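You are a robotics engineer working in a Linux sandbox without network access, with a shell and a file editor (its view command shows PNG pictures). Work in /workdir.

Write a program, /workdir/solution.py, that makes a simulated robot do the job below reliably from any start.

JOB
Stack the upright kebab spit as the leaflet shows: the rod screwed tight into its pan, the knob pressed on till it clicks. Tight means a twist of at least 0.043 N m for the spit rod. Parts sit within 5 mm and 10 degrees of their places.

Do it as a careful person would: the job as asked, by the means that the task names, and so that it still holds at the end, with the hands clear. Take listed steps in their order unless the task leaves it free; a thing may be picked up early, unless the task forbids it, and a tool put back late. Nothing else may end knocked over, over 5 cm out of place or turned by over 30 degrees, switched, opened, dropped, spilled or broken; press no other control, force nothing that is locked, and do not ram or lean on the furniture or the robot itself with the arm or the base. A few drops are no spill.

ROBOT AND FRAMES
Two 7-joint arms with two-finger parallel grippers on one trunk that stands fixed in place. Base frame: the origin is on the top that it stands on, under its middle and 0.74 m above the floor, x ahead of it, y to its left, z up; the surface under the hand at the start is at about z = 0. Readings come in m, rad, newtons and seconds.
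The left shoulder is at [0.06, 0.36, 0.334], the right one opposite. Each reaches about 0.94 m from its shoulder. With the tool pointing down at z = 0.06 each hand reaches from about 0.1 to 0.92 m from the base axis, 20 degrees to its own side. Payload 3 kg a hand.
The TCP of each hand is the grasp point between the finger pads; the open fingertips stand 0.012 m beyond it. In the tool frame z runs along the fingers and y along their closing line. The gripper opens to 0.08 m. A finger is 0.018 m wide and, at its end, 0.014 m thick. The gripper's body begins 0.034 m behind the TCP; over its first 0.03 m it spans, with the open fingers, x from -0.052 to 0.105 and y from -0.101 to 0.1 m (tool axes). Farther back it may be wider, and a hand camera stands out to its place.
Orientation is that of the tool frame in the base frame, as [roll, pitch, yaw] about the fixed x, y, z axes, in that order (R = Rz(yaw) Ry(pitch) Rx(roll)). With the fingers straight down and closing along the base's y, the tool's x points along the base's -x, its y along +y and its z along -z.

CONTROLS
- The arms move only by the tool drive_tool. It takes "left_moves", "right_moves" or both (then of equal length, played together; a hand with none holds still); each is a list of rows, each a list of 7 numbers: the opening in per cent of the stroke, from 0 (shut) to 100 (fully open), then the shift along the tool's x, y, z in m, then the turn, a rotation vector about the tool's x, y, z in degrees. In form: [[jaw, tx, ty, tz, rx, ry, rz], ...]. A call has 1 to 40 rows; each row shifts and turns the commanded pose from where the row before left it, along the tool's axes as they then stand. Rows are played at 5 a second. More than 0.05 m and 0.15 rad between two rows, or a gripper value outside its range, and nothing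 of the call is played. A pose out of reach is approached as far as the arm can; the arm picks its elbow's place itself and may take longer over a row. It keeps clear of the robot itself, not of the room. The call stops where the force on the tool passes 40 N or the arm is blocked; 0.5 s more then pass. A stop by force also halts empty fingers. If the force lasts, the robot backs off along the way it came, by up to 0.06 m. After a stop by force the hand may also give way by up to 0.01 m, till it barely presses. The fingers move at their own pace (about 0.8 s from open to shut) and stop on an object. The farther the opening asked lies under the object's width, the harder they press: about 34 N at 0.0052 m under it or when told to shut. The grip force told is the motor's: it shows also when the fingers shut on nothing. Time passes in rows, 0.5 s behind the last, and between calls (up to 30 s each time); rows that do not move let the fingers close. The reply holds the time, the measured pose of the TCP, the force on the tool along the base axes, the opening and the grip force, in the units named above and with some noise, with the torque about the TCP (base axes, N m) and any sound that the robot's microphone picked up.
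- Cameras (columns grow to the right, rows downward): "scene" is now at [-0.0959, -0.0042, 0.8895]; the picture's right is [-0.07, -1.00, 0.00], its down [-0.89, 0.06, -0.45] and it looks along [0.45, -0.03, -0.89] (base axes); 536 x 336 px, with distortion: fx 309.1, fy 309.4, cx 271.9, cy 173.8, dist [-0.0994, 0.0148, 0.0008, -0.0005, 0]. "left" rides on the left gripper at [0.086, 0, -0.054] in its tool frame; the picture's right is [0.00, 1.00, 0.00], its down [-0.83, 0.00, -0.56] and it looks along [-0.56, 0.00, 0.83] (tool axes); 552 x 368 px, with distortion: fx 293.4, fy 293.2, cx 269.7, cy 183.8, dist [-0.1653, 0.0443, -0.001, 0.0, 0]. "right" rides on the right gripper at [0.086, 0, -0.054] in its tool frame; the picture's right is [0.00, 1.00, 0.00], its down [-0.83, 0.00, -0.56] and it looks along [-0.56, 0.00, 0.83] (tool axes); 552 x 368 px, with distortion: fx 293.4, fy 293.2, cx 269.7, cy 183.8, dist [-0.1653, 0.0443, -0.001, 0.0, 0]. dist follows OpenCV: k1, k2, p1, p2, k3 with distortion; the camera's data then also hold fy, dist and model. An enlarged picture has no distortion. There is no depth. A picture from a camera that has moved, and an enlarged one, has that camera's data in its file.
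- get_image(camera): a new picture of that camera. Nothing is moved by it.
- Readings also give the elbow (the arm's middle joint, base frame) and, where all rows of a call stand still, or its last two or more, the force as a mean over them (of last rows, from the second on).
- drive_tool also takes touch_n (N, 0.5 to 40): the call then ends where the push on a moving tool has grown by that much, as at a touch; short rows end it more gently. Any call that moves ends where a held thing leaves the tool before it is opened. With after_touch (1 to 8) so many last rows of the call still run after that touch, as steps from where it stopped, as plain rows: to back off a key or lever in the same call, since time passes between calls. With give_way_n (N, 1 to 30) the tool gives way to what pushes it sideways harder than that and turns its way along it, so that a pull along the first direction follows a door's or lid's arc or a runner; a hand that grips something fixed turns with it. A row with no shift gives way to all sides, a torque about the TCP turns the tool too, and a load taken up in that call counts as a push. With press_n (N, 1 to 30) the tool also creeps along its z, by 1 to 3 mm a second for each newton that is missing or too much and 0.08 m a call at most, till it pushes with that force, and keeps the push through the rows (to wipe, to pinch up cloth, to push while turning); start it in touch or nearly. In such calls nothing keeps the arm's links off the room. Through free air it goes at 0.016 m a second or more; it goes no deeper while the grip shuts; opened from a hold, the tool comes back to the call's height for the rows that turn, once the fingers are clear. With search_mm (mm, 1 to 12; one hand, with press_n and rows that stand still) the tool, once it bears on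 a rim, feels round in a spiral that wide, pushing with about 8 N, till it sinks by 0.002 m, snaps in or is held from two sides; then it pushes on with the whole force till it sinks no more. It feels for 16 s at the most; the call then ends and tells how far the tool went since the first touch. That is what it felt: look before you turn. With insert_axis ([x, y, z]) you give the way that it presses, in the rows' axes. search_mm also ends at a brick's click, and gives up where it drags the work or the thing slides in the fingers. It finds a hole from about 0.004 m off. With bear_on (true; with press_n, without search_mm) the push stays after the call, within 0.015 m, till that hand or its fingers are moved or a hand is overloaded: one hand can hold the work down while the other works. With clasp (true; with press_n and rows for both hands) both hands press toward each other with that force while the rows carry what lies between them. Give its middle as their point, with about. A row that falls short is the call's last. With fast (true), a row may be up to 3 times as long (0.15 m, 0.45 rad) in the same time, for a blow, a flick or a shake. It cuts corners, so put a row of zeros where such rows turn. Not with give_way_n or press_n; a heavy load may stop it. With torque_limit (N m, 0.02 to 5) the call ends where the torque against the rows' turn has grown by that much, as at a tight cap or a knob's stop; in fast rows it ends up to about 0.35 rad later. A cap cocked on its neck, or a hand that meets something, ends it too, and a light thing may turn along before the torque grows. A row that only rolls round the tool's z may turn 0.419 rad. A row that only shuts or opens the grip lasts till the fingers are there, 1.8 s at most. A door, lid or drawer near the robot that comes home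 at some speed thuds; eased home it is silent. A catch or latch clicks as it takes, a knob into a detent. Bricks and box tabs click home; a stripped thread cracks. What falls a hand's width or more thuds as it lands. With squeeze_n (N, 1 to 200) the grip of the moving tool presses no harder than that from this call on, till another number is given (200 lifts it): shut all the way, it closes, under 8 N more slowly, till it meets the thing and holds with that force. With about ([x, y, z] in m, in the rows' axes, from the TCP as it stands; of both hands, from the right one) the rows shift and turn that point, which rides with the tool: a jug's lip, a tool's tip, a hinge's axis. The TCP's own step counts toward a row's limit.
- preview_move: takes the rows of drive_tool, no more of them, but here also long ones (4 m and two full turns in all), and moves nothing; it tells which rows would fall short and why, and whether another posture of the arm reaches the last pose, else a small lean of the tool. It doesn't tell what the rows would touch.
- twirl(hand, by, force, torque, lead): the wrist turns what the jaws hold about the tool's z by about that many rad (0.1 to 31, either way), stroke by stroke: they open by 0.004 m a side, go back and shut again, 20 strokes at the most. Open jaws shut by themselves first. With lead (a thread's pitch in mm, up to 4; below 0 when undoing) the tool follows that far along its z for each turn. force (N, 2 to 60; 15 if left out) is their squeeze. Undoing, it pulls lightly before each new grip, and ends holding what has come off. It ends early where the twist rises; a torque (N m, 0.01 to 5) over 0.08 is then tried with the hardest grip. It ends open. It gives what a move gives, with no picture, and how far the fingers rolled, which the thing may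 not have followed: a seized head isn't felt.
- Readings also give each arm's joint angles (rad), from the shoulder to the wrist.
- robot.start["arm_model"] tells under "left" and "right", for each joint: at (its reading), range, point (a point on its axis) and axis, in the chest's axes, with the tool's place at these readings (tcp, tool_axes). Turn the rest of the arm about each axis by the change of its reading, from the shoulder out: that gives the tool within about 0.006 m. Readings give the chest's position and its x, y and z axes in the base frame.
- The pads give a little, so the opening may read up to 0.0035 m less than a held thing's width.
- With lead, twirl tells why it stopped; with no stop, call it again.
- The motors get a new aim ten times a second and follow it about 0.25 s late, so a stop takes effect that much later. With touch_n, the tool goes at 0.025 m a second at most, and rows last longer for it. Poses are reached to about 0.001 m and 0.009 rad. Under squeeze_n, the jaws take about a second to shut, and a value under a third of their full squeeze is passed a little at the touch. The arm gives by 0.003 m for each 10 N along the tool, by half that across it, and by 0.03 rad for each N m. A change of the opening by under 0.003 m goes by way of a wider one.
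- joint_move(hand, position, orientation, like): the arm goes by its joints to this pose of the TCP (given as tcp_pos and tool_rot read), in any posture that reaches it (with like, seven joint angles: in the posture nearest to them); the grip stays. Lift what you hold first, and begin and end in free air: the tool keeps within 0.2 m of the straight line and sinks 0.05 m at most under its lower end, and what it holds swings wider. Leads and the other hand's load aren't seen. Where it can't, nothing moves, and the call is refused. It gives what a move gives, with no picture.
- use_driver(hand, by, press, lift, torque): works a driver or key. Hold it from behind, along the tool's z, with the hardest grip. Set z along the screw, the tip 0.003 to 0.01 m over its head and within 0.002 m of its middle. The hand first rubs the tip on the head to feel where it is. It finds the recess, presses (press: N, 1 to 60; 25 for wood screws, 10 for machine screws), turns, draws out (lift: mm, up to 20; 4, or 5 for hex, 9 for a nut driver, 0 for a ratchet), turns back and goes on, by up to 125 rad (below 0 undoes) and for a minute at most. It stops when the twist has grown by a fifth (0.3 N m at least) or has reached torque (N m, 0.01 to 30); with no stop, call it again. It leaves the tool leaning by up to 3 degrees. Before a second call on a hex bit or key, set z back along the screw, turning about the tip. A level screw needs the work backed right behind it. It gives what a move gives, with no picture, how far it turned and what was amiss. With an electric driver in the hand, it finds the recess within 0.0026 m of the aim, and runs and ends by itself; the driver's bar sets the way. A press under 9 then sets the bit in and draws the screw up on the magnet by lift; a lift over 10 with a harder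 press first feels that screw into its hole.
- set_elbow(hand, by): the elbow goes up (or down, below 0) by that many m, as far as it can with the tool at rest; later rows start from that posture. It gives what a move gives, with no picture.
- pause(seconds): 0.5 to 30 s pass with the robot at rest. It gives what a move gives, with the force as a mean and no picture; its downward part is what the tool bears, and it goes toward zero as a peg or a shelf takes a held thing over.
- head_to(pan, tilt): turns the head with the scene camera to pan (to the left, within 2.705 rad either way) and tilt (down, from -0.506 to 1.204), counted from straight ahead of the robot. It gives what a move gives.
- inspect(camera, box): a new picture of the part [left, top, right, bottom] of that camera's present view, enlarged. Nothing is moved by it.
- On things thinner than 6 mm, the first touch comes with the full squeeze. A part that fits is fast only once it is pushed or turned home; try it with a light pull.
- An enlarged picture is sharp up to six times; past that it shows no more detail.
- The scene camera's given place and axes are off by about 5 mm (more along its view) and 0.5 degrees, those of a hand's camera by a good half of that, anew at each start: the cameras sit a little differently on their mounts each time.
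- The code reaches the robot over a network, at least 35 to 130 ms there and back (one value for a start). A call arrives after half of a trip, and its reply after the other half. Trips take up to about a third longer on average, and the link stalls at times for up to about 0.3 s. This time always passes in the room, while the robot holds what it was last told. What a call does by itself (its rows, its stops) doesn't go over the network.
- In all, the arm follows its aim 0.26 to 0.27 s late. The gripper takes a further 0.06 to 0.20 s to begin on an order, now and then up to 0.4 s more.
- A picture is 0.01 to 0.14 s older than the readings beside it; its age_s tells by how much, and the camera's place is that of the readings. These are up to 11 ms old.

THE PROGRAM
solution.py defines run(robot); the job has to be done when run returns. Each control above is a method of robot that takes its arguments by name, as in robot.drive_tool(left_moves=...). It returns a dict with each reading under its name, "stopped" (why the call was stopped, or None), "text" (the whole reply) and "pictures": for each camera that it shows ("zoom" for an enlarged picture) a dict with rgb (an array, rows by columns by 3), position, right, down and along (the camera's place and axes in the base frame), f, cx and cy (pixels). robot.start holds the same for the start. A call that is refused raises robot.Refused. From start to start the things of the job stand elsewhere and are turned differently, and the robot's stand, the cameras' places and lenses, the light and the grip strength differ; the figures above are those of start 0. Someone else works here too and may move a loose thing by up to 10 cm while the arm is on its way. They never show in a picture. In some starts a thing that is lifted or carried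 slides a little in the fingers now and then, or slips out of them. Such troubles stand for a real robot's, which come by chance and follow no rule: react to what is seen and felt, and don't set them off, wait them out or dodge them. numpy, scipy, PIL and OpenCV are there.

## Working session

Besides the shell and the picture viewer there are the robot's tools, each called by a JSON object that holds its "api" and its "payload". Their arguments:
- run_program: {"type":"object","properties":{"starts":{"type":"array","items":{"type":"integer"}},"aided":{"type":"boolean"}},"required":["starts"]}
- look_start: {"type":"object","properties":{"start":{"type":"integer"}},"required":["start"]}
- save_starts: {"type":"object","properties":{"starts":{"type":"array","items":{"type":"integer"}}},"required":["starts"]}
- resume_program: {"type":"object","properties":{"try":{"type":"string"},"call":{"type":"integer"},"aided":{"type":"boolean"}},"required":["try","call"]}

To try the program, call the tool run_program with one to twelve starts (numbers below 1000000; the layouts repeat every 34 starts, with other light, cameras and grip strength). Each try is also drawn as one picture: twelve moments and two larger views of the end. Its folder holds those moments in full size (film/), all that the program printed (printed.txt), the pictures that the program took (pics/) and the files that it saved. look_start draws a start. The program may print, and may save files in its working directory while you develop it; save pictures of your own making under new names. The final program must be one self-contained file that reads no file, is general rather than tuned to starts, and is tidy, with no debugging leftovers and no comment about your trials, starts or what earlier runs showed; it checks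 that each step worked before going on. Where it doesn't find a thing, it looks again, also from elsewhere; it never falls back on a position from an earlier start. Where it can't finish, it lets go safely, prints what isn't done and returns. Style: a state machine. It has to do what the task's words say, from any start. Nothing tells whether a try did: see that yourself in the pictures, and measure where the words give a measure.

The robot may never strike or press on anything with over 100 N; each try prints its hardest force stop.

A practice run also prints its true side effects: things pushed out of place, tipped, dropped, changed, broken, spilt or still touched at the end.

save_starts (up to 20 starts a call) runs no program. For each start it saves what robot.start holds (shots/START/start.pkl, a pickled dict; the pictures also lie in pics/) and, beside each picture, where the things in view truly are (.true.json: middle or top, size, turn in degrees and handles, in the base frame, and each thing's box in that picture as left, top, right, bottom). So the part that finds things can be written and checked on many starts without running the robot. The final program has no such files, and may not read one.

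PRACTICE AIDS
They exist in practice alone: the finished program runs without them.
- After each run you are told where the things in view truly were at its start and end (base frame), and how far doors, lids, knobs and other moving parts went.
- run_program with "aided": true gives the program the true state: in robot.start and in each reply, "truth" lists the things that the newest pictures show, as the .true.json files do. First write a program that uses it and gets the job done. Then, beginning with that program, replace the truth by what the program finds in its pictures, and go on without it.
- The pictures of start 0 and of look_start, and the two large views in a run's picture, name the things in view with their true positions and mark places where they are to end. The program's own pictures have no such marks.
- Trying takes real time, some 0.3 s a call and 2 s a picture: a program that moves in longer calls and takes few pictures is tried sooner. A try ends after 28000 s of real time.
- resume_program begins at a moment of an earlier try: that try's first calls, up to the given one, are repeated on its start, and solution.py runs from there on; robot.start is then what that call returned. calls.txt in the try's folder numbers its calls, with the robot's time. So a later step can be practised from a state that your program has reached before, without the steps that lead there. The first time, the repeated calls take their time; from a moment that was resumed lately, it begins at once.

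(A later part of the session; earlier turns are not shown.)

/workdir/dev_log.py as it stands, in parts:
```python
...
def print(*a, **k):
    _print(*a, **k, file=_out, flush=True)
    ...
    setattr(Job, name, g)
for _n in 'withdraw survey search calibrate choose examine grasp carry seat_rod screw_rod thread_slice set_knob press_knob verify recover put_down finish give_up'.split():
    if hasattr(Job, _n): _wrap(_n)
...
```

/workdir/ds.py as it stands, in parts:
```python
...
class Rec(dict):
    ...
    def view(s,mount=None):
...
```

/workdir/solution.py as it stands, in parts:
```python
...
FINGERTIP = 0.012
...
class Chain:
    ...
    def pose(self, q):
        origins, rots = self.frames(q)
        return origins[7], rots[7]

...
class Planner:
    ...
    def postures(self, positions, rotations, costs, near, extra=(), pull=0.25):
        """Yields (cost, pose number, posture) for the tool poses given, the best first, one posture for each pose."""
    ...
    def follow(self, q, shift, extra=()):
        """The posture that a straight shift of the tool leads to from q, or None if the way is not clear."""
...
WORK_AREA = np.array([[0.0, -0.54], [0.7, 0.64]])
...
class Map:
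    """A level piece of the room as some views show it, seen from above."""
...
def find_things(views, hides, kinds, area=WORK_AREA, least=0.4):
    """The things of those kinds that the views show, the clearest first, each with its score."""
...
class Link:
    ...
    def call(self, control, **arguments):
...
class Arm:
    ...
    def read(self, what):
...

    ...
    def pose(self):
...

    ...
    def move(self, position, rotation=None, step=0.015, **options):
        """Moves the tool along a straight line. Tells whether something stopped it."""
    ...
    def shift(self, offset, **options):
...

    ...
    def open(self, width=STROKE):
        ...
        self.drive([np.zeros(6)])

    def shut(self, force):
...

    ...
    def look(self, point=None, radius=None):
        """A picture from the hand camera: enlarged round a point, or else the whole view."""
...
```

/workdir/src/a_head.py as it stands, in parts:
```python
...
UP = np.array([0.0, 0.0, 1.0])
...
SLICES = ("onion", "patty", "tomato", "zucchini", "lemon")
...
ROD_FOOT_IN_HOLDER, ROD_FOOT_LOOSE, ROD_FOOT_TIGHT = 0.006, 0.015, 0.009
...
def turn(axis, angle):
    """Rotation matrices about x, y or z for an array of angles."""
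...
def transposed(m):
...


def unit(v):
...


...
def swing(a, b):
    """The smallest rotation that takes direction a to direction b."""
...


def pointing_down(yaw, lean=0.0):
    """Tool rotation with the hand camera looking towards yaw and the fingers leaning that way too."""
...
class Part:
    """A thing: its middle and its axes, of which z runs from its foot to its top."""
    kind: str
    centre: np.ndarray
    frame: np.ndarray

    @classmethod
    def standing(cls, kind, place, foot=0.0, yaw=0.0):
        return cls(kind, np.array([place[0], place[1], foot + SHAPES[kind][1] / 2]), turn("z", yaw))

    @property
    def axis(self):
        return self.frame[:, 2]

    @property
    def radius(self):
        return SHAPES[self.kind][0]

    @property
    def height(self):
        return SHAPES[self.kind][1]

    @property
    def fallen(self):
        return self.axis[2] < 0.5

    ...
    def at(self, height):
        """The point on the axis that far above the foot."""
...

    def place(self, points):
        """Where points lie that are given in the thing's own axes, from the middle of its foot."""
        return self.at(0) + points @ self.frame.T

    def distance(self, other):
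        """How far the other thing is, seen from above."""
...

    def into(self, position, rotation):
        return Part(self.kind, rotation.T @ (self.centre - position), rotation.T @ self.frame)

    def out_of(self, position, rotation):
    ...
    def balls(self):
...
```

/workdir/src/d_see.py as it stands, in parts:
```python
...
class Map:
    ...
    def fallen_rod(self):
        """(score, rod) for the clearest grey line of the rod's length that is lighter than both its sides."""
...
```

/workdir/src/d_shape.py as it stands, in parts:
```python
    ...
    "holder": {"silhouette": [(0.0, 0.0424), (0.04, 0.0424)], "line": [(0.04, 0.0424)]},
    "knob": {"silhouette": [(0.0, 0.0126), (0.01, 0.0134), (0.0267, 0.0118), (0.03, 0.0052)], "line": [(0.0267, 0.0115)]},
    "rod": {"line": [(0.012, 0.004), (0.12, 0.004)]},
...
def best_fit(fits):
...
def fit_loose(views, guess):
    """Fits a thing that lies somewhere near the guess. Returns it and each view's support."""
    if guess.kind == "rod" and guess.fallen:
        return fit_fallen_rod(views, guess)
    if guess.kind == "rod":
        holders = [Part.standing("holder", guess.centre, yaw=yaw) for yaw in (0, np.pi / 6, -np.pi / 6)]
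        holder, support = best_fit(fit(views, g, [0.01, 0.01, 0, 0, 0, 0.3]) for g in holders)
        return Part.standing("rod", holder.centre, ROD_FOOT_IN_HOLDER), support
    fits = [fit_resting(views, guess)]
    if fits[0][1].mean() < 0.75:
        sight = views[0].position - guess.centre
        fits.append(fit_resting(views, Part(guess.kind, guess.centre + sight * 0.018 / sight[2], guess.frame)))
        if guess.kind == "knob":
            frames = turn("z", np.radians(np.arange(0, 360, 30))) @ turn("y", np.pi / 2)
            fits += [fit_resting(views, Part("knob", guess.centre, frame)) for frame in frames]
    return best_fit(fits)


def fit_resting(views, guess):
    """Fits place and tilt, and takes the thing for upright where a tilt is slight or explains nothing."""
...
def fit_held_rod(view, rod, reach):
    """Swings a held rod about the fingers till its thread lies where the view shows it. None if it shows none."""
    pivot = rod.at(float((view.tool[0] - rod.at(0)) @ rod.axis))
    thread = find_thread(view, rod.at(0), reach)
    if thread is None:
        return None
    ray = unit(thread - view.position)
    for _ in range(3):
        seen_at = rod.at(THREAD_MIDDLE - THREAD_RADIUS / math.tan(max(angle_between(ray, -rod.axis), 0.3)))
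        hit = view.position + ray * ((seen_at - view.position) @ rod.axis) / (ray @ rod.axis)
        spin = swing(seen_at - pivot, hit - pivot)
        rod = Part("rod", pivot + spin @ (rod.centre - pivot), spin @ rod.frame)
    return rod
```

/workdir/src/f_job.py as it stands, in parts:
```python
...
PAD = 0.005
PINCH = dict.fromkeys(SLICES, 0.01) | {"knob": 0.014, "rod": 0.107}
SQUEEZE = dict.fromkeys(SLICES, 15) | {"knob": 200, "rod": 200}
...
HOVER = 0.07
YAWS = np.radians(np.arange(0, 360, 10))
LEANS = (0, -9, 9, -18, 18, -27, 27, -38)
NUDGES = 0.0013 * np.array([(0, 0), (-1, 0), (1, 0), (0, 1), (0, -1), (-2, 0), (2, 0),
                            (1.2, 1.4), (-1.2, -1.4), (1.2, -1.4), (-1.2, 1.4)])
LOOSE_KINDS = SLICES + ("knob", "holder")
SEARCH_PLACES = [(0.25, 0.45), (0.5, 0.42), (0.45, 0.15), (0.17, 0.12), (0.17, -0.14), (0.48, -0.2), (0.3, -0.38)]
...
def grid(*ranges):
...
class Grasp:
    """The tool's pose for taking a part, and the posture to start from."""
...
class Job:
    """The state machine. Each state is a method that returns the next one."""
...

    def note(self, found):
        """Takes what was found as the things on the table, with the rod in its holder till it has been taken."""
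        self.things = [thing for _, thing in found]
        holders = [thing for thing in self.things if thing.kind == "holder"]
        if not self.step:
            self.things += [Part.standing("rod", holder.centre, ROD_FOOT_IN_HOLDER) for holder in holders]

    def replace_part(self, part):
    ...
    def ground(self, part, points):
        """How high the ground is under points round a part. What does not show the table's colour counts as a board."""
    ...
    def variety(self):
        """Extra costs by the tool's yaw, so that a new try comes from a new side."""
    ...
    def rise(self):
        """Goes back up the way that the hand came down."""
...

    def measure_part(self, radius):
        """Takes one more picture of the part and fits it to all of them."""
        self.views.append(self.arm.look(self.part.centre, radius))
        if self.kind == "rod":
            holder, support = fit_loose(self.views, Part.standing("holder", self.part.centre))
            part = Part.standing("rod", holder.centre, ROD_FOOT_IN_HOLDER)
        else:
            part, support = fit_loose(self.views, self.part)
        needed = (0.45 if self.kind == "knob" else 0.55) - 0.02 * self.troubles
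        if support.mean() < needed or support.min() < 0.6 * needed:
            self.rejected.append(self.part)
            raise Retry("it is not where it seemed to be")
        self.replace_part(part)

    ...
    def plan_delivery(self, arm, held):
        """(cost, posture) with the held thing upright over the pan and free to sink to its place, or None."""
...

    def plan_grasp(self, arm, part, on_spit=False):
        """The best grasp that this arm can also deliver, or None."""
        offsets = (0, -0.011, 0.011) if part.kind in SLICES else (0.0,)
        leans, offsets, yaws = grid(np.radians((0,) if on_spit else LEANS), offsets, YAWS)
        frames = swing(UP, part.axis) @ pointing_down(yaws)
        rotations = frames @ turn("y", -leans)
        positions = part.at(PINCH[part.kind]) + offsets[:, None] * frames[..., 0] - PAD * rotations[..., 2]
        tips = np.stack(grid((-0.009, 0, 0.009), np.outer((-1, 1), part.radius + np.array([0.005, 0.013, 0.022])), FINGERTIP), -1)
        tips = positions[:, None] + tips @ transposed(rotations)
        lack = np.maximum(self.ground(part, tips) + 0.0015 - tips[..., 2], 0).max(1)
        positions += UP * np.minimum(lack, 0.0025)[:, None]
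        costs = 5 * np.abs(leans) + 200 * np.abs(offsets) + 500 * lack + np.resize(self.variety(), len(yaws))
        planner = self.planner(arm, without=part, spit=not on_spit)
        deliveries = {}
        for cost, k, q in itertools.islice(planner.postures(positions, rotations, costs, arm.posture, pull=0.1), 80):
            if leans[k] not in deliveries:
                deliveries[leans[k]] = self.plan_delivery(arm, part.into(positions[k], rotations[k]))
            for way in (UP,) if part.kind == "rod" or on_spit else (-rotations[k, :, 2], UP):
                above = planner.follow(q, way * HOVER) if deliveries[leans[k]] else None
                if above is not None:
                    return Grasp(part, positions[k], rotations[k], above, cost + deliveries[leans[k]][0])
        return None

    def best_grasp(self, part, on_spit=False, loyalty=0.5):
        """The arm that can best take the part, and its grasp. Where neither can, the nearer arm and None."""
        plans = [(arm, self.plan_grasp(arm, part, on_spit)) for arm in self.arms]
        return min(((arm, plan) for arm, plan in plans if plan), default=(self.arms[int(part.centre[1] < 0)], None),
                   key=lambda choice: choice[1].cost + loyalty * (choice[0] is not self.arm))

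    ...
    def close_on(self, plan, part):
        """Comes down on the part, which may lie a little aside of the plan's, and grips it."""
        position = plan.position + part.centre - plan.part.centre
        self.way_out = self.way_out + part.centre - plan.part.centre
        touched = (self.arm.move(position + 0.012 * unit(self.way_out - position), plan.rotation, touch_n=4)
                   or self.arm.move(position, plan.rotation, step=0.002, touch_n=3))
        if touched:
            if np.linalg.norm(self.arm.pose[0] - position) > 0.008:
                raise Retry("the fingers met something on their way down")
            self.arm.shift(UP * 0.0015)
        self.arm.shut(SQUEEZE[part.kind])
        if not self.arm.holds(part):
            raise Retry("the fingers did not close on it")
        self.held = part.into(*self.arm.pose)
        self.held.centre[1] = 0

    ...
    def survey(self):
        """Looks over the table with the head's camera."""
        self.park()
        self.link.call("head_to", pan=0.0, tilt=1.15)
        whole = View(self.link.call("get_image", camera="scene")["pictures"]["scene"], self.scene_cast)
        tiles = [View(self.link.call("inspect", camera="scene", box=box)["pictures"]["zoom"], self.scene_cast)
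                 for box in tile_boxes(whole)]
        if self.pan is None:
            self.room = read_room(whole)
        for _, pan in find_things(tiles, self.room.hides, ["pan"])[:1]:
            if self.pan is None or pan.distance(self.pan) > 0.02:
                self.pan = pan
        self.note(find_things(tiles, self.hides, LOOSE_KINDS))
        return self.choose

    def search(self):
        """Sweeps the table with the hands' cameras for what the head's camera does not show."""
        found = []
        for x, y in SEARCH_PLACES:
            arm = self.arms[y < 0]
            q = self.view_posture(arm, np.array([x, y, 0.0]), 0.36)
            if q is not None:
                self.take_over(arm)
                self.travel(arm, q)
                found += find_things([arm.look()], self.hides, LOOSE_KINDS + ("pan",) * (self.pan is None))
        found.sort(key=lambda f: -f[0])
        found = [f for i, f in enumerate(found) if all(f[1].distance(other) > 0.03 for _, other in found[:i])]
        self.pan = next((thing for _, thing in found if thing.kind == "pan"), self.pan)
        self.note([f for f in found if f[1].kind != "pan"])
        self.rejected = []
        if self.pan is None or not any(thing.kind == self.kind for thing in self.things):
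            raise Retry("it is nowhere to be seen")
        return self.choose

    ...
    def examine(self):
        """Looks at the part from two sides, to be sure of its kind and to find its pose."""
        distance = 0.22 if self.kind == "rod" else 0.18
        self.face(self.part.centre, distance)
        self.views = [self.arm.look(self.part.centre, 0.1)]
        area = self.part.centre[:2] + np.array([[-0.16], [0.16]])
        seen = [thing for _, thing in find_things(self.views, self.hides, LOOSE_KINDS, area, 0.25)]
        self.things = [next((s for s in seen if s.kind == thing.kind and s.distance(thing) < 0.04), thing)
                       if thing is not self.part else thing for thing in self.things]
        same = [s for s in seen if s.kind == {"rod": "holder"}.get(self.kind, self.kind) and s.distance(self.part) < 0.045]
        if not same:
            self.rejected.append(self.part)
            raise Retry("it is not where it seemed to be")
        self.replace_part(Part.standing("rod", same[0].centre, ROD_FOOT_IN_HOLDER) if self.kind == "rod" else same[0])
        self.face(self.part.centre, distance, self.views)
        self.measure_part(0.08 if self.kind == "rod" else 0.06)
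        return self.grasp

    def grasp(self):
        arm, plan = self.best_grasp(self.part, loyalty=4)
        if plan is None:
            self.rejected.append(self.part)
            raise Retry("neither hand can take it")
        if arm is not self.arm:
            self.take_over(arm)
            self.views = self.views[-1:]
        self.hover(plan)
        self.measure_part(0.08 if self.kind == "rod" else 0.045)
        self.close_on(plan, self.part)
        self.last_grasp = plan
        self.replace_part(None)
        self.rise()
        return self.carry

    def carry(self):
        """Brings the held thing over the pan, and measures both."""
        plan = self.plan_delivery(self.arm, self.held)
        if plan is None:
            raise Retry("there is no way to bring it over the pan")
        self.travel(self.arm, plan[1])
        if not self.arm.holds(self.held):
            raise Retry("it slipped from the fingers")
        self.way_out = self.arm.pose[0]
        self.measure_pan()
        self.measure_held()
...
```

View /workdir/tmp/a.png

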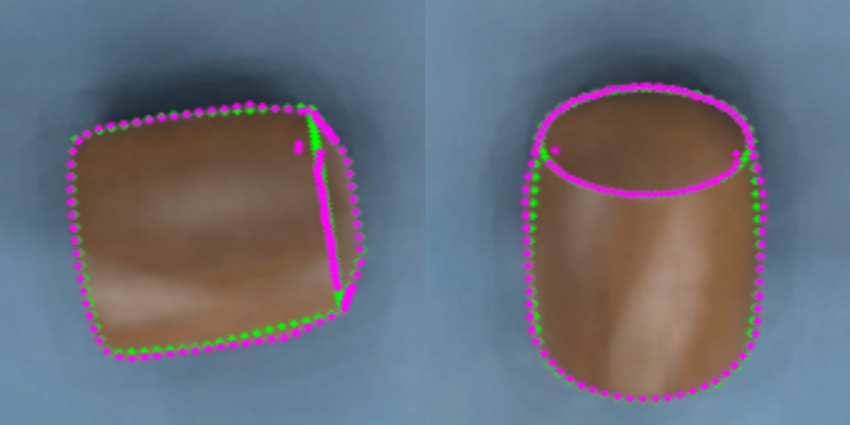

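```bash
cd /workdir && python3 - <<'EOF'
def sub(path, old, new, n=1):
    s=open(path).read(); assert s.count(old)==n,(path,old,s.count(old)); open(path,'w').write(s.replace(old,new))
D='src/d_shape.py'
sub(D,'''    fits = [fit_resting(views, guess)]
    if fits[0][1].mean() < 0.75:
        sight = views[0].position - guess.centre
        fits.append(fit_resting(views, Part(guess.kind, guess.centre + sight * 0.018 / sight[2], guess.frame)))
        if guess.kind == "knob":
            frames = turn("z", np.radians(np.arange(0, 360, 30))) @ turn("y", np.pi / 2)
            fits += [fit_resting(views, Part("knob", guess.centre, frame)) for frame in frames]
    return best_fit(fits)
''','''    part, support = fit_resting(views, guess)
    if support.mean() < 0.7:
        sight = views[0].position - guess.centre
        others = [Part(guess.kind, guess.centre + sight * lift / sight[2], guess.frame) for lift in (0.01, 0.02)]
        if guess.kind == "knob":
            frames = turn("z", np.radians(np.arange(0, 360, 30))) @ turn("y", np.pi / 2)
            others += [Part("knob", guess.centre, frame) for frame in frames]
        other, other_support = best_fit(fit_resting(views, other) for other in others)
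        if other_support.mean() > support.mean() + 0.08:
            return other, other_support
    return part, support
''')
sub(D,'''    "knob": {"silhouette": [(0.0, 0.0126), (0.01, 0.0134), (0.0267, 0.0118), (0.03, 0.0052)], "line": [(0.0267, 0.0115)]},''',
'''    "knob": {"silhouette": [(0.0, 0.0126), (0.01, 0.0134), (0.02, 0.0128), (0.0267, 0.0117), (0.03, 0.0052)],
             "line": [(0.0267, 0.0115)]},''')
sub(D,'''        spin = swing(seen_at - pivot, hit - pivot)
        rod = Part("rod", pivot + spin @ (rod.centre - pivot), spin @ rod.frame)
''','''        rod = rod.swung(pivot, unit(pivot - hit))
''')
sub(D,'''    pivot = rod.at(float((view.tool[0] - rod.at(0)) @ rod.axis))
''','''    pivot = rod.abreast(view.tool[0])
''')
H='src/a_head.py'
sub(H,'''    def place(self, points):''','''    def abreast(self, point):
        """The point on the axis that is nearest to this one."""
        return self.centre + self.axis * ((point - self.centre) @ self.axis)

    def place(self, points):''')
sub(H,'''    def into(self, position''','''    def swung(self, pivot, axis):
        """The thing turned about the pivot till it has that axis."""
        spin = swing(self.axis, axis)
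        return Part(self.kind, pivot + spin @ (self.centre - pivot), spin @ self.frame)

    def into(self, position''')
J='src/f_job.py'
sub(J,'''LEANS = (0, -9, 9, -18, 18, -27, 27, -38)
''','''LEANS, FALLEN_LEANS = (0, -9, 9, -18, 18, -27, 27, -38), (-48, -56, -64)
HINGE_SQUEEZE = 2
''')
sub(J,'''    def note(self, found):
        """Takes what was found as the things on the table, with the rod in its holder till it has been taken."""
        self.things = [thing for _, thing in found]
        holders = [thing for thing in self.things if thing.kind == "holder"]
        if not self.step:
            self.things += [Part.standing("rod", holder.centre, ROD_FOOT_IN_HOLDER) for holder in holders]
''','''    def see(self, views, area=WORK_AREA, least=0.4):
        """(score, thing) for what lies on the table. The rod is in its holder, or else where it fell on its way."""
        found = find_things(views, self.hides, LOOSE_KINDS, area, least)
        if self.kind == "rod":
            found += [(score, Part.standing("rod", thing.centre, ROD_FOOT_IN_HOLDER))
                      for score, thing in found if thing.kind == "holder"]
            if self.last_grasp:
                way = np.array([self.last_grasp.position[:2], self.pan.centre[:2]])
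                score, rod = Map(views, way.min(0) - 0.2, way.max(0) + 0.2, 0.014, self.hides).fallen_rod()
                found += [(1 + score, rod)] * (score > 0.7)
        return sorted(found, key=lambda f: -f[0])

    def note(self, found):
        """Takes what was found as the things on the table, each of them once."""
        self.things = []
        for _, thing in sorted(found, key=lambda f: -f[0]):
            if all(thing.distance(other) > 0.03 or (thing.kind == "rod") != (other.kind == "rod") for other in self.things):
                self.things.append(thing)
''')
sub(J,'''        self.note(find_things(tiles, self.hides, LOOSE_KINDS))
''','''        self.note(self.see(tiles))
''')
sub(J,'''                found += find_things([arm.look()], self.hides, LOOSE_KINDS + ("pan",) * (self.pan is None))
        found.sort(key=lambda f: -f[0])
        found = [f for i, f in enumerate(found) if all(f[1].distance(other) > 0.03 for _, other in found[:i])]
        self.pan = next((thing for _, thing in found if thing.kind == "pan"), self.pan)
        self.note([f for f in found if f[1].kind != "pan"])
''','''                views = [arm.look()]
                found += self.see(views)
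                pans += [] if self.pan else find_things(views, self.hides, ["pan"])
        self.pan = max(pans, key=lambda f: f[0])[1] if pans else self.pan
        self.note(found)
''')
sub(J,'''        found = []
        for x, y in SEARCH_PLACES:''','''        found, pans = [], []
        for x, y in SEARCH_PLACES:''')
sub(J,'''        if self.kind == "rod":
            holder, support = fit_loose(self.views, Part.standing("holder", self.part.centre))
            part = Part.standing("rod", holder.centre, ROD_FOOT_IN_HOLDER)
        else:
            part, support = fit_loose(self.views, self.part)
''','''        part, support = fit_loose(self.views, self.part)
''')
sub(J,'''    def measure_part(self, radius):
        """Takes one more picture of the part and fits it to all of them."""
        self.views.append(self.arm.look(self.part.centre, radius))
''','''    def measure_part(self):
        """Takes one more picture of the part and fits it to all of them."""
        self.views.append(self.arm.look(self.part.centre, 0.08 if self.kind == "rod" else 0.055))
''')
sub(J,'''        self.measure_part(0.08 if self.kind == "rod" else 0.06)
''','''        self.measure_part()
''')
sub(J,'''        self.measure_part(0.08 if self.kind == "rod" else 0.045)
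''','''        self.measure_part()
''')
sub(J,'''find_things(self.views, self.hides, LOOSE_KINDS, area, 0.25)]''','''self.see(self.views, area, 0.25)]''')
sub(J,'''        same = [s for s in seen if s.kind == {"rod": "holder"}.get(self.kind, self.kind) and s.distance(self.part) < 0.045]
''','''        same = [s for s in seen if s.kind == self.kind and s.fallen == self.part.fallen and s.distance(self.part) < 0.045]
''')
sub(J,'''        self.replace_part(Part.standing("rod", same[0].centre, ROD_FOOT_IN_HOLDER) if self.kind == "rod" else same[0])
''','''        self.replace_part(same[0])
''')
s=open(J).read()
a=s.index('    def plan_grasp('); b=s.index('    def best_grasp(')
s=s[:a]+'''    def grasp_poses(self, part, on_spit):
        """Positions and rotations of the tool for pinching the part with the fingertips clear, and their costs."""
        if part.swings:
            leans, offsets, yaws = grid(0.0, (0, 0.007, -0.008), part.heading + np.array([0, np.pi]))
            rotations = pointing_down(yaws)
            positions = part.at(PINCH["rod"] + offsets[:, None]) - 0.003 * UP
        else:
            leans = (0,) if on_spit else FALLEN_LEANS if part.fallen else LEANS
            offsets = (0, -0.011, 0.011) if part.kind in SLICES else (0.0,)
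            leans, offsets, yaws = grid(np.radians(leans), offsets, part.heading + YAWS)
            frames = swing(UP, part.axis) @ pointing_down(yaws)
            rotations = frames @ turn("y", -leans)
            positions = part.at(PINCH[part.kind]) + offsets[:, None] * frames[..., 0] - PAD * rotations[..., 2]
        across = np.outer((-1, 1), part.radius + np.array([0.005, 0.013, 0.022]))
        tips = positions[:, None] + np.stack(grid((-0.009, 0, 0.009), across, FINGERTIP), -1) @ transposed(rotations)
        lack = np.maximum(self.ground(part, tips) + 0.0015 - tips[..., 2], 0).max(1)
        positions += UP * np.minimum(lack, 0.0025)[:, None]
        costs = 5 * np.abs(leans) + 200 * np.abs(offsets) + 500 * lack + np.resize(self.variety(), len(yaws))
        return positions, rotations, costs, leans

    def plan_grasp(self, arm, part, on_spit=False):
        """The best grasp that this arm can also deliver, or None."""
        positions, rotations, costs, leans = self.grasp_poses(part, on_spit)
        planner = self.planner(arm, without=part, spit=not on_spit)
        deliveries = {}
        for cost, k, q in itertools.islice(planner.postures(positions, rotations, costs, arm.posture, pull=0.1), 80):
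            if leans[k] not in deliveries:
                carried = part.swung(part.abreast(positions[k]), UP) if part.swings else part
                deliveries[leans[k]] = self.plan_delivery(arm, carried.into(positions[k], rotations[k]))
            for way in (UP,) if part.kind == "rod" or on_spit else (-rotations[k, :, 2], UP):
                above = planner.follow(q, way * HOVER * (1 + part.swings)) if deliveries[leans[k]] else None
                if above is not None:
                    return Grasp(part, positions[k], rotations[k], above, cost + deliveries[leans[k]][0])
        return None

'''+s[b:]
open(J,'w').write(s)
sub(H,'''    @property
    def heading(self):''','''    @property
    def swings(self):
        """Whether it is stood up by letting it swing between the fingers."""
        return self.kind == "rod" and self.fallen

    @property
    def heading(self):''')
sub(H,'''        return self.axis[2] < 0.5''','''        return bool(self.axis[2] < 0.5)''')
sub(J,'''            self.arm.shift(UP * 0.0015)
        self.arm.shut(SQUEEZE[part.kind])
''','''            self.arm.shift(UP * 0.001)
        self.arm.shut(HINGE_SQUEEZE if part.swings else SQUEEZE[part.kind])
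''')
sub(J,'''        self.replace_part(None)
        self.rise()
        return self.carry
''','''        self.replace_part(None)
        return self.raise_rod if plan.part.swings else self.lift

    def lift(self):
        self.rise()
        return self.carry

    def raise_rod(self):
        """Lifts the lightly pinched end of the fallen rod, so that the rod swings down and hangs from the fingers."""
        self.arm.move(self.way_out, step=0.005)
        self.arm.shut(SQUEEZE["rod"])
        self.held = self.held.swung(self.held.abreast(np.zeros(3)), self.arm.pose[1].T @ UP)
        return self.carry
''')
sub('dev_log.py',"examine grasp carry","examine grasp lift raise_rod carry")
EOF
cat > dev_slip.py <<'EOF'


# ---- development: let things slip once, then see how the program recovers
SLIPS = {'rod': 1}; STOP_AFTER = 'rod'
_carry = Job.carry
def _slip(self):
    if not SLIPS.get(self.kind): return _carry(self)
    SLIPS[self.kind] -= 1
    rng = np.random.default_rng(int(abs(self.pan.centre[0]) * 1e6) + self.step)
    arm = self.arm; plan = self.plan_delivery(arm, self.held)
    f = rng.uniform(0.1, 1); p0 = arm.pose[0]; p1 = arm.chain.pose(plan[1])[0]
    d = (p1 - p0) * f; d = d * min(1, .25 / np.linalg.norm(d)); d[2] = max(d[2], 0)
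    if self.planner(arm).follow(arm.posture, d, self.held.balls()) is not None: arm.shift(d)
    if self.kind == 'knob': arm.move(arm.pose[0], arm.pose[1] @ turn('y', .5))
    arm.open(2 * self.held.radius + .004); self.link.call('pause', seconds=1); arm.shut(15)
    print('SLIPPED', self.kind, arm.pose[0])
    return _carry(self)
Job.carry = _slip
_next = Job.next_step
def _next_or_stop(self):
    return None if self.kind == STOP_AFTER else _next(self)
Job.next_step = _next_or_stop
_raise = Job.raise_rod
def _raise_logged(self):
    def show(tag):
        self.arm.look(); print('  RAISE', tag, self.arm.pose[0], self.arm.read('width'), self.arm.read('finger_force'), [(t['centre'], t['tilt']) for t in TRUTH[0] if t['name'] == 'spit rod'])
    show('before'); r = _raise(self); show('after'); print('   guess', self.held.out_of(*self.arm.pose).centre); return r
Job.raise_rod = _raise_logged
EOF
./build.sh dev_log.py dev_slip.py; python3 -c "import ast;ast.parse(open('solution.py').read())"; python3 -m pyflakes solution.py 2>/dev/null | head
```

```text
1680 solution.py
```

{"api": "run_program", "payload": {"starts": [69,70,71], "aided": true}}

```text
start 69: the program ran to its end; ended at 448 s after 261 calls; force stops 0; side effects: none; picture: runs/029_start69/film.png
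truly, at the start (base frame, m): spit drip pan middle [0.339, -0.057, 0.01], turned -3.0 degrees; onion slice middle [0.564, -0.319, 0.007], turned 138.0 degrees; kefta patty middle [0.485, 0.245, 0.015], turned -14.0 degrees; tomato slice middle [0.177, -0.061, 0.006], turned 176.0 degrees; kefta patty middle [0.258, 0.136, 0.017], turned 178.0 degrees; zucchini slice middle [0.376, -0.277, 0.015], turned -94.0 degrees; kefta patty middle [0.12, 0.13, 0.009], turned 23.0 degrees; lemon slice middle [0.477, -0.198, 0.006], turned 92.0 degrees; spit rod middle [0.43, 0.334, 0.075], turned -80.0 degrees; spit knob middle [0.476, 0.019, 0.015], turned 57.0 degrees; leaflet middle [0.619, -0.04, 0.133], turned -90.0 degrees; rod holder middle [0.43, 0.334, 0.02], turned -80.0 degrees; meat board middle [0.37, 0.18, 0.004], turned -90.0 degrees; vegetable board middle [0.372, -0.299, 0.004], turned -72.0 degrees
truly, at the end (base frame, m): spit drip pan middle [0.339, -0.057, 0.01], turned -3.0 degrees; onion slice middle [0.564, -0.319, 0.007], turned 138.0 degrees; kefta patty middle [0.485, 0.245, 0.015], turned -14.0 degrees; tomato slice middle [0.177, -0.061, 0.006], turned 176.0 degrees; kefta patty middle [0.258, 0.136, 0.017], turned 178.0 degrees; zucchini slice middle [0.376, -0.277, 0.015], turned -94.0 degrees; kefta patty middle [0.12, 0.13, 0.009], turned 23.0 degrees; lemon slice middle [0.477, -0.198, 0.006], turned 92.0 degrees; spit rod middle [0.35, 0.296, 0.007], turned 114.0 degrees; spit knob middle [0.476, 0.019, 0.015], turned 57.0 degrees; window sash middle [0.217, 0.653, 0.775], turned to 0.0 degrees (shut 0.0, open 80.0); second left window handle middle [0.779, -0.465, 0.637], turned to 0.0 degrees (shut 0.0, open 90.0); second left window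 sash middle [0.853, -0.211, 0.775], turned to 0.0 degrees (shut 0.0, open 80.0)
truly, parts that move: window sash turns from 0 (shut) to 80 (open) degrees: 0 at the start, 0 to 0 on the way, 0 at the end; second left window sash turns from 0 (shut) to 80 (open) degrees: 0 at the start, 0 to 0 on the way, 0 at the end; second left window handle turns from 0 (shut) to 90 (open) degrees: 0 at the start, 0 to 0 on the way, 0 at the end
rod: it slipped from the fingers
rod: it is not on the spit
rod: neither hand can take it
rod: the fingers did not close on it
rod: the fingers did not close on it
rod: the fingers did not close on it
rod: the fingers did not close on it
rod: the fingers did not close on it
rod: the fingers did not close on it
rod: the fingers did not close on it
rod: the fingers did not close on it
Not done: rod, onion, patty, tomato, patty, zucchini, patty, lemon, knob

start 70: the program ran to its end; ended at 430 s after 266 calls; force stops 0; side effects: none; picture: runs/029_start70/film.png
truly, at the start (base frame, m): spit drip pan middle [0.356, 0.097, 0.01], turned -95.0 degrees; onion slice middle [0.311, -0.208, 0.015], turned 134.0 degrees; kefta patty middle [0.227, 0.277, 0.015], turned 55.0 degrees; tomato slice middle [0.17, -0.049, 0.006], turned -125.0 degrees; kefta patty middle [0.286, 0.407, 0.009], turned 48.0 degrees; zucchini slice middle [0.099, -0.137, 0.007], turned 117.0 degrees; kefta patty middle [0.149, 0.091, 0.009], turned -1.0 degrees; lemon slice middle [0.5, -0.232, 0.006], turned 57.0 degrees; spit rod middle [0.434, 0.406, 0.075], turned -76.0 degrees; spit knob middle [0.485, 0.12, 0.015], turned 65.0 degrees; leaflet middle [0.619, 0.06, 0.133], turned -90.0 degrees; rod holder middle [0.434, 0.406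, 0.02], turned -76.0 degrees; meat board middle [0.37, 0.28, 0.004], turned -90.0 degrees; vegetable board middle [0.339, -0.162, 0.004], turned -91.0 degrees
truly, at the end (base frame, m): spit drip pan middle [0.356, 0.097, 0.01], turned -95.0 degrees; onion slice middle [0.311, -0.208, 0.015], turned 134.0 degrees; kefta patty middle [0.227, 0.277, 0.015], turned 55.0 degrees; tomato slice middle [0.17, -0.049, 0.006], turned -125.0 degrees; kefta patty middle [0.286, 0.407, 0.009], turned 48.0 degrees; zucchini slice middle [0.099, -0.137, 0.007], turned 117.0 degrees; kefta patty middle [0.149, 0.091, 0.009], turned -1.0 degrees; lemon slice middle [0.5, -0.232, 0.006], turned 57.0 degrees; spit rod middle [0.367, 0.344, 0.011], turned 51.0 degrees; spit knob middle [0.485, 0.12, 0.015], turned 65.0 degrees; second left window handle middle [0.779, -0.365, 0.637], turned to 0.0 degrees (shut 0.0, open 90.0)
truly, parts that move: second left window sash turns from 0 (shut) to 80 (open) degrees: 0 at the start, 0 to 0 on the way, 0 at the end; second left window handle turns from 0 (shut) to 90 (open) degrees: 0 at the start, 0 to 0 on the way, 0 at the end
rod: it slipped from the fingers
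rod: it is not on the spit
rod: neither hand can take it
rod: neither hand can take it
rod: neither hand can take it
rod: the fingers did not close on it
rod: the fingers did not close on it
rod: the fingers did not close on it
rod: the fingers did not close on it
rod: the fingers did not close on it
rod: the fingers did not close on it
Not done: rod, onion, patty, tomato, patty, zucchini, patty, lemon, knob

start 71: the program ran to its end; ended at 472 s after 268 calls; force stops 0; side effects: none; picture: runs/029_start71/film.png
truly, at the start (base frame, m): spit drip pan middle [0.248, 0.053, 0.01], turned 170.0 degrees; onion slice middle [0.326, -0.103, 0.013], turned 12.0 degrees; kefta patty middle [0.439, 0.239, 0.017], turned 174.0 degrees; tomato slice middle [0.231, -0.13, 0.012], turned 41.0 degrees; kefta patty middle [0.623, 0.281, 0.009], turned -73.0 degrees; zucchini slice middle [0.267, -0.35, 0.007], turned -105.0 degrees; kefta patty middle [0.432, -0.038, 0.009], turned -113.0 degrees; lemon slice middle [0.437, 0.068, 0.006], turned 32.0 degrees; spit rod middle [0.289, 0.388, 0.075], turned -94.0 degrees; spit knob middle [0.207, -0.242, 0.015], turned 71.0 degrees; leaflet middle [0.623, -0.01, 0.133], turned -89.0 degrees; rod holder middle [0.289, 0.388, 0.02], turned -94.0 degrees; meat board middle [0.37, 0.23, 0.004], turned -90.0 degrees; vegetable board middle [0.34, -0.205, 0.004], turned -88.0 degrees
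truly, at the end (base frame, m): spit drip pan middle [0.248, 0.053, 0.01], turned 170.0 degrees; onion slice middle [0.326, -0.103, 0.013], turned 12.0 degrees; kefta patty middle [0.439, 0.239, 0.017], turned 174.0 degrees; tomato slice middle [0.231, -0.13, 0.012], turned 41.0 degrees; kefta patty middle [0.623, 0.281, 0.009], turned -73.0 degrees; zucchini slice middle [0.267, -0.35, 0.007], turned -105.0 degrees; kefta patty middle [0.432, -0.038, 0.009], turned -113.0 degrees; lemon slice middle [0.437, 0.068, 0.006], turned 32.0 degrees; spit rod middle [0.222, 0.331, 0.004], turned 50.0 degrees; spit knob middle [0.207, -0.242, 0.015], turned 71.0 degrees; second left window handle middle [0.779, -0.415, 0.637], turned to 0.0 degrees (shut 0.0, open 90.0); window sash middle [0.217, 0.703, 0.775], turned to 0.0 degrees (shut 0.0, open 80.0)
truly, parts that move: window sash turns from 0 (shut) to 80 (open) degrees: 0 at the start, 0 to 0 on the way, 0 at the end; second left window sash turns from 0 (shut) to 80 (open) degrees: 0 at the start, 0 to 0 on the way, 0 at the end; second left window handle turns from 0 (shut) to 90 (open) degrees: 0 at the start, 0 to 0 on the way, 0 at the end
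rod: it slipped from the fingers
rod: it is not on the spit
rod: neither hand can take it
rod: neither hand can take it
rod: the fingers did not close on it
rod: the fingers did not close on it
rod: the fingers did not close on it
rod: the fingers did not close on it
rod: the fingers did not close on it
rod: the fingers did not close on it
rod: the fingers did not close on it
Not done: rod, onion, patty, tomato, patty, zucchini, patty, lemon, knob
```

```bash
cd /workdir && ls && wc -l src/*.py && cat build.sh && cat dev_slip.py && ls runs | tail -12
```

```text
__pycache__
brief.py
build.sh
dev_drop.py
dev_log.py
dev_slip.py
dev_stub.py
dev_survey.py
ds.py
ex1.py
ex10.py
ex11.py
ex2.py
ex3.py
ex4.py
ex5.py
ex6.py
ex7.py
ex8.py
ex9.py
exlib.py
layouts.pkl
mont.py
pics
rodlib.py
runs
shapefit.py
shots
solution.py
src
start0
t1.py
t10.py
t11.py
t12.py
t13.py
t14.py
t15.py
t16.py
t17.py
t18.py
t19.py
t2.py
t20.py
t21.py
t22.py
t23.py
t24.py
t25.py
t26.py
t27.py
t28.py
t29.py
t3.py
t30.py
t31.py
t32.py
t33.py
t34.py
t35.py
t36.py
t37.py
t38.py
t39.py
t4.py
t40.py
t41.py
t42.py
t43.py
t5.py
t6.py
t7.py
t8.py
tmp
  154 src/a_head.py
   88 src/b_view.py
  251 src/c_plan.py
  105 src/d_see.py
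  245 src/d_shape.py
   99 src/e_arm.py
  634 src/f_job.py
 1576 total
#!/bin/bash
# usage: build.sh [extra files...]
cd /workdir && cat src/[a-f]_*.py "$@" > solution.py && python3 -m py_compile solution.py && wc -l solution.py


# ---- development: let things slip once, then see how the program recovers
SLIPS = {'rod': 1}; STOP_AFTER = 'rod'
_carry = Job.carry
def _slip(self):
    if not SLIPS.get(self.kind): return _carry(self)
    SLIPS[self.kind] -= 1
    rng = np.random.default_rng(int(abs(self.pan.centre[0]) * 1e6) + self.step)
    arm = self.arm; plan = self.plan_delivery(arm, self.held)
    f = rng.uniform(0.1, 1); p0 = arm.pose[0]; p1 = arm.chain.pose(plan[1])[0]
    d = (p1 - p0) * f; d = d * min(1, .25 / np.linalg.norm(d)); d[2] = max(d[2], 0)
    if self.planner(arm).follow(arm.posture, d, self.held.balls()) is not None: arm.shift(d)
    if self.kind == 'knob': arm.move(arm.pose[0], arm.pose[1] @ turn('y', .5))
    arm.open(2 * self.held.radius + .004); self.link.call('pause', seconds=1); arm.shut(15)
    print('SLIPPED', self.kind, arm.pose[0])
    return _carry(self)
Job.carry = _slip
_next = Job.next_step
def _next_or_stop(self):
    return None if self.kind == STOP_AFTER else _next(self)
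Job.next_step = _next_or_stop
_raise = Job.raise_rod
def _raise_logged(self):
    def show(tag):
        self.arm.look(); print('  RAISE', tag, self.arm.pose[0], self.arm.read('width'), self.arm.read('finger_force'), [(t['centre'], t['tilt']) for t in TRUTH[0] if t['name'] == 'spit rod'])
    show('before'); r = _raise(self); show('after'); print('   guess', self.held.out_of(*self.arm.pose).centre); return r
Job.raise_rod = _raise_logged
027_start46
027_start47
027_start48
028_start49
028_start50
028_start51
028_start52
028_start53
028_start68
029_start69
029_start70
029_start71
```

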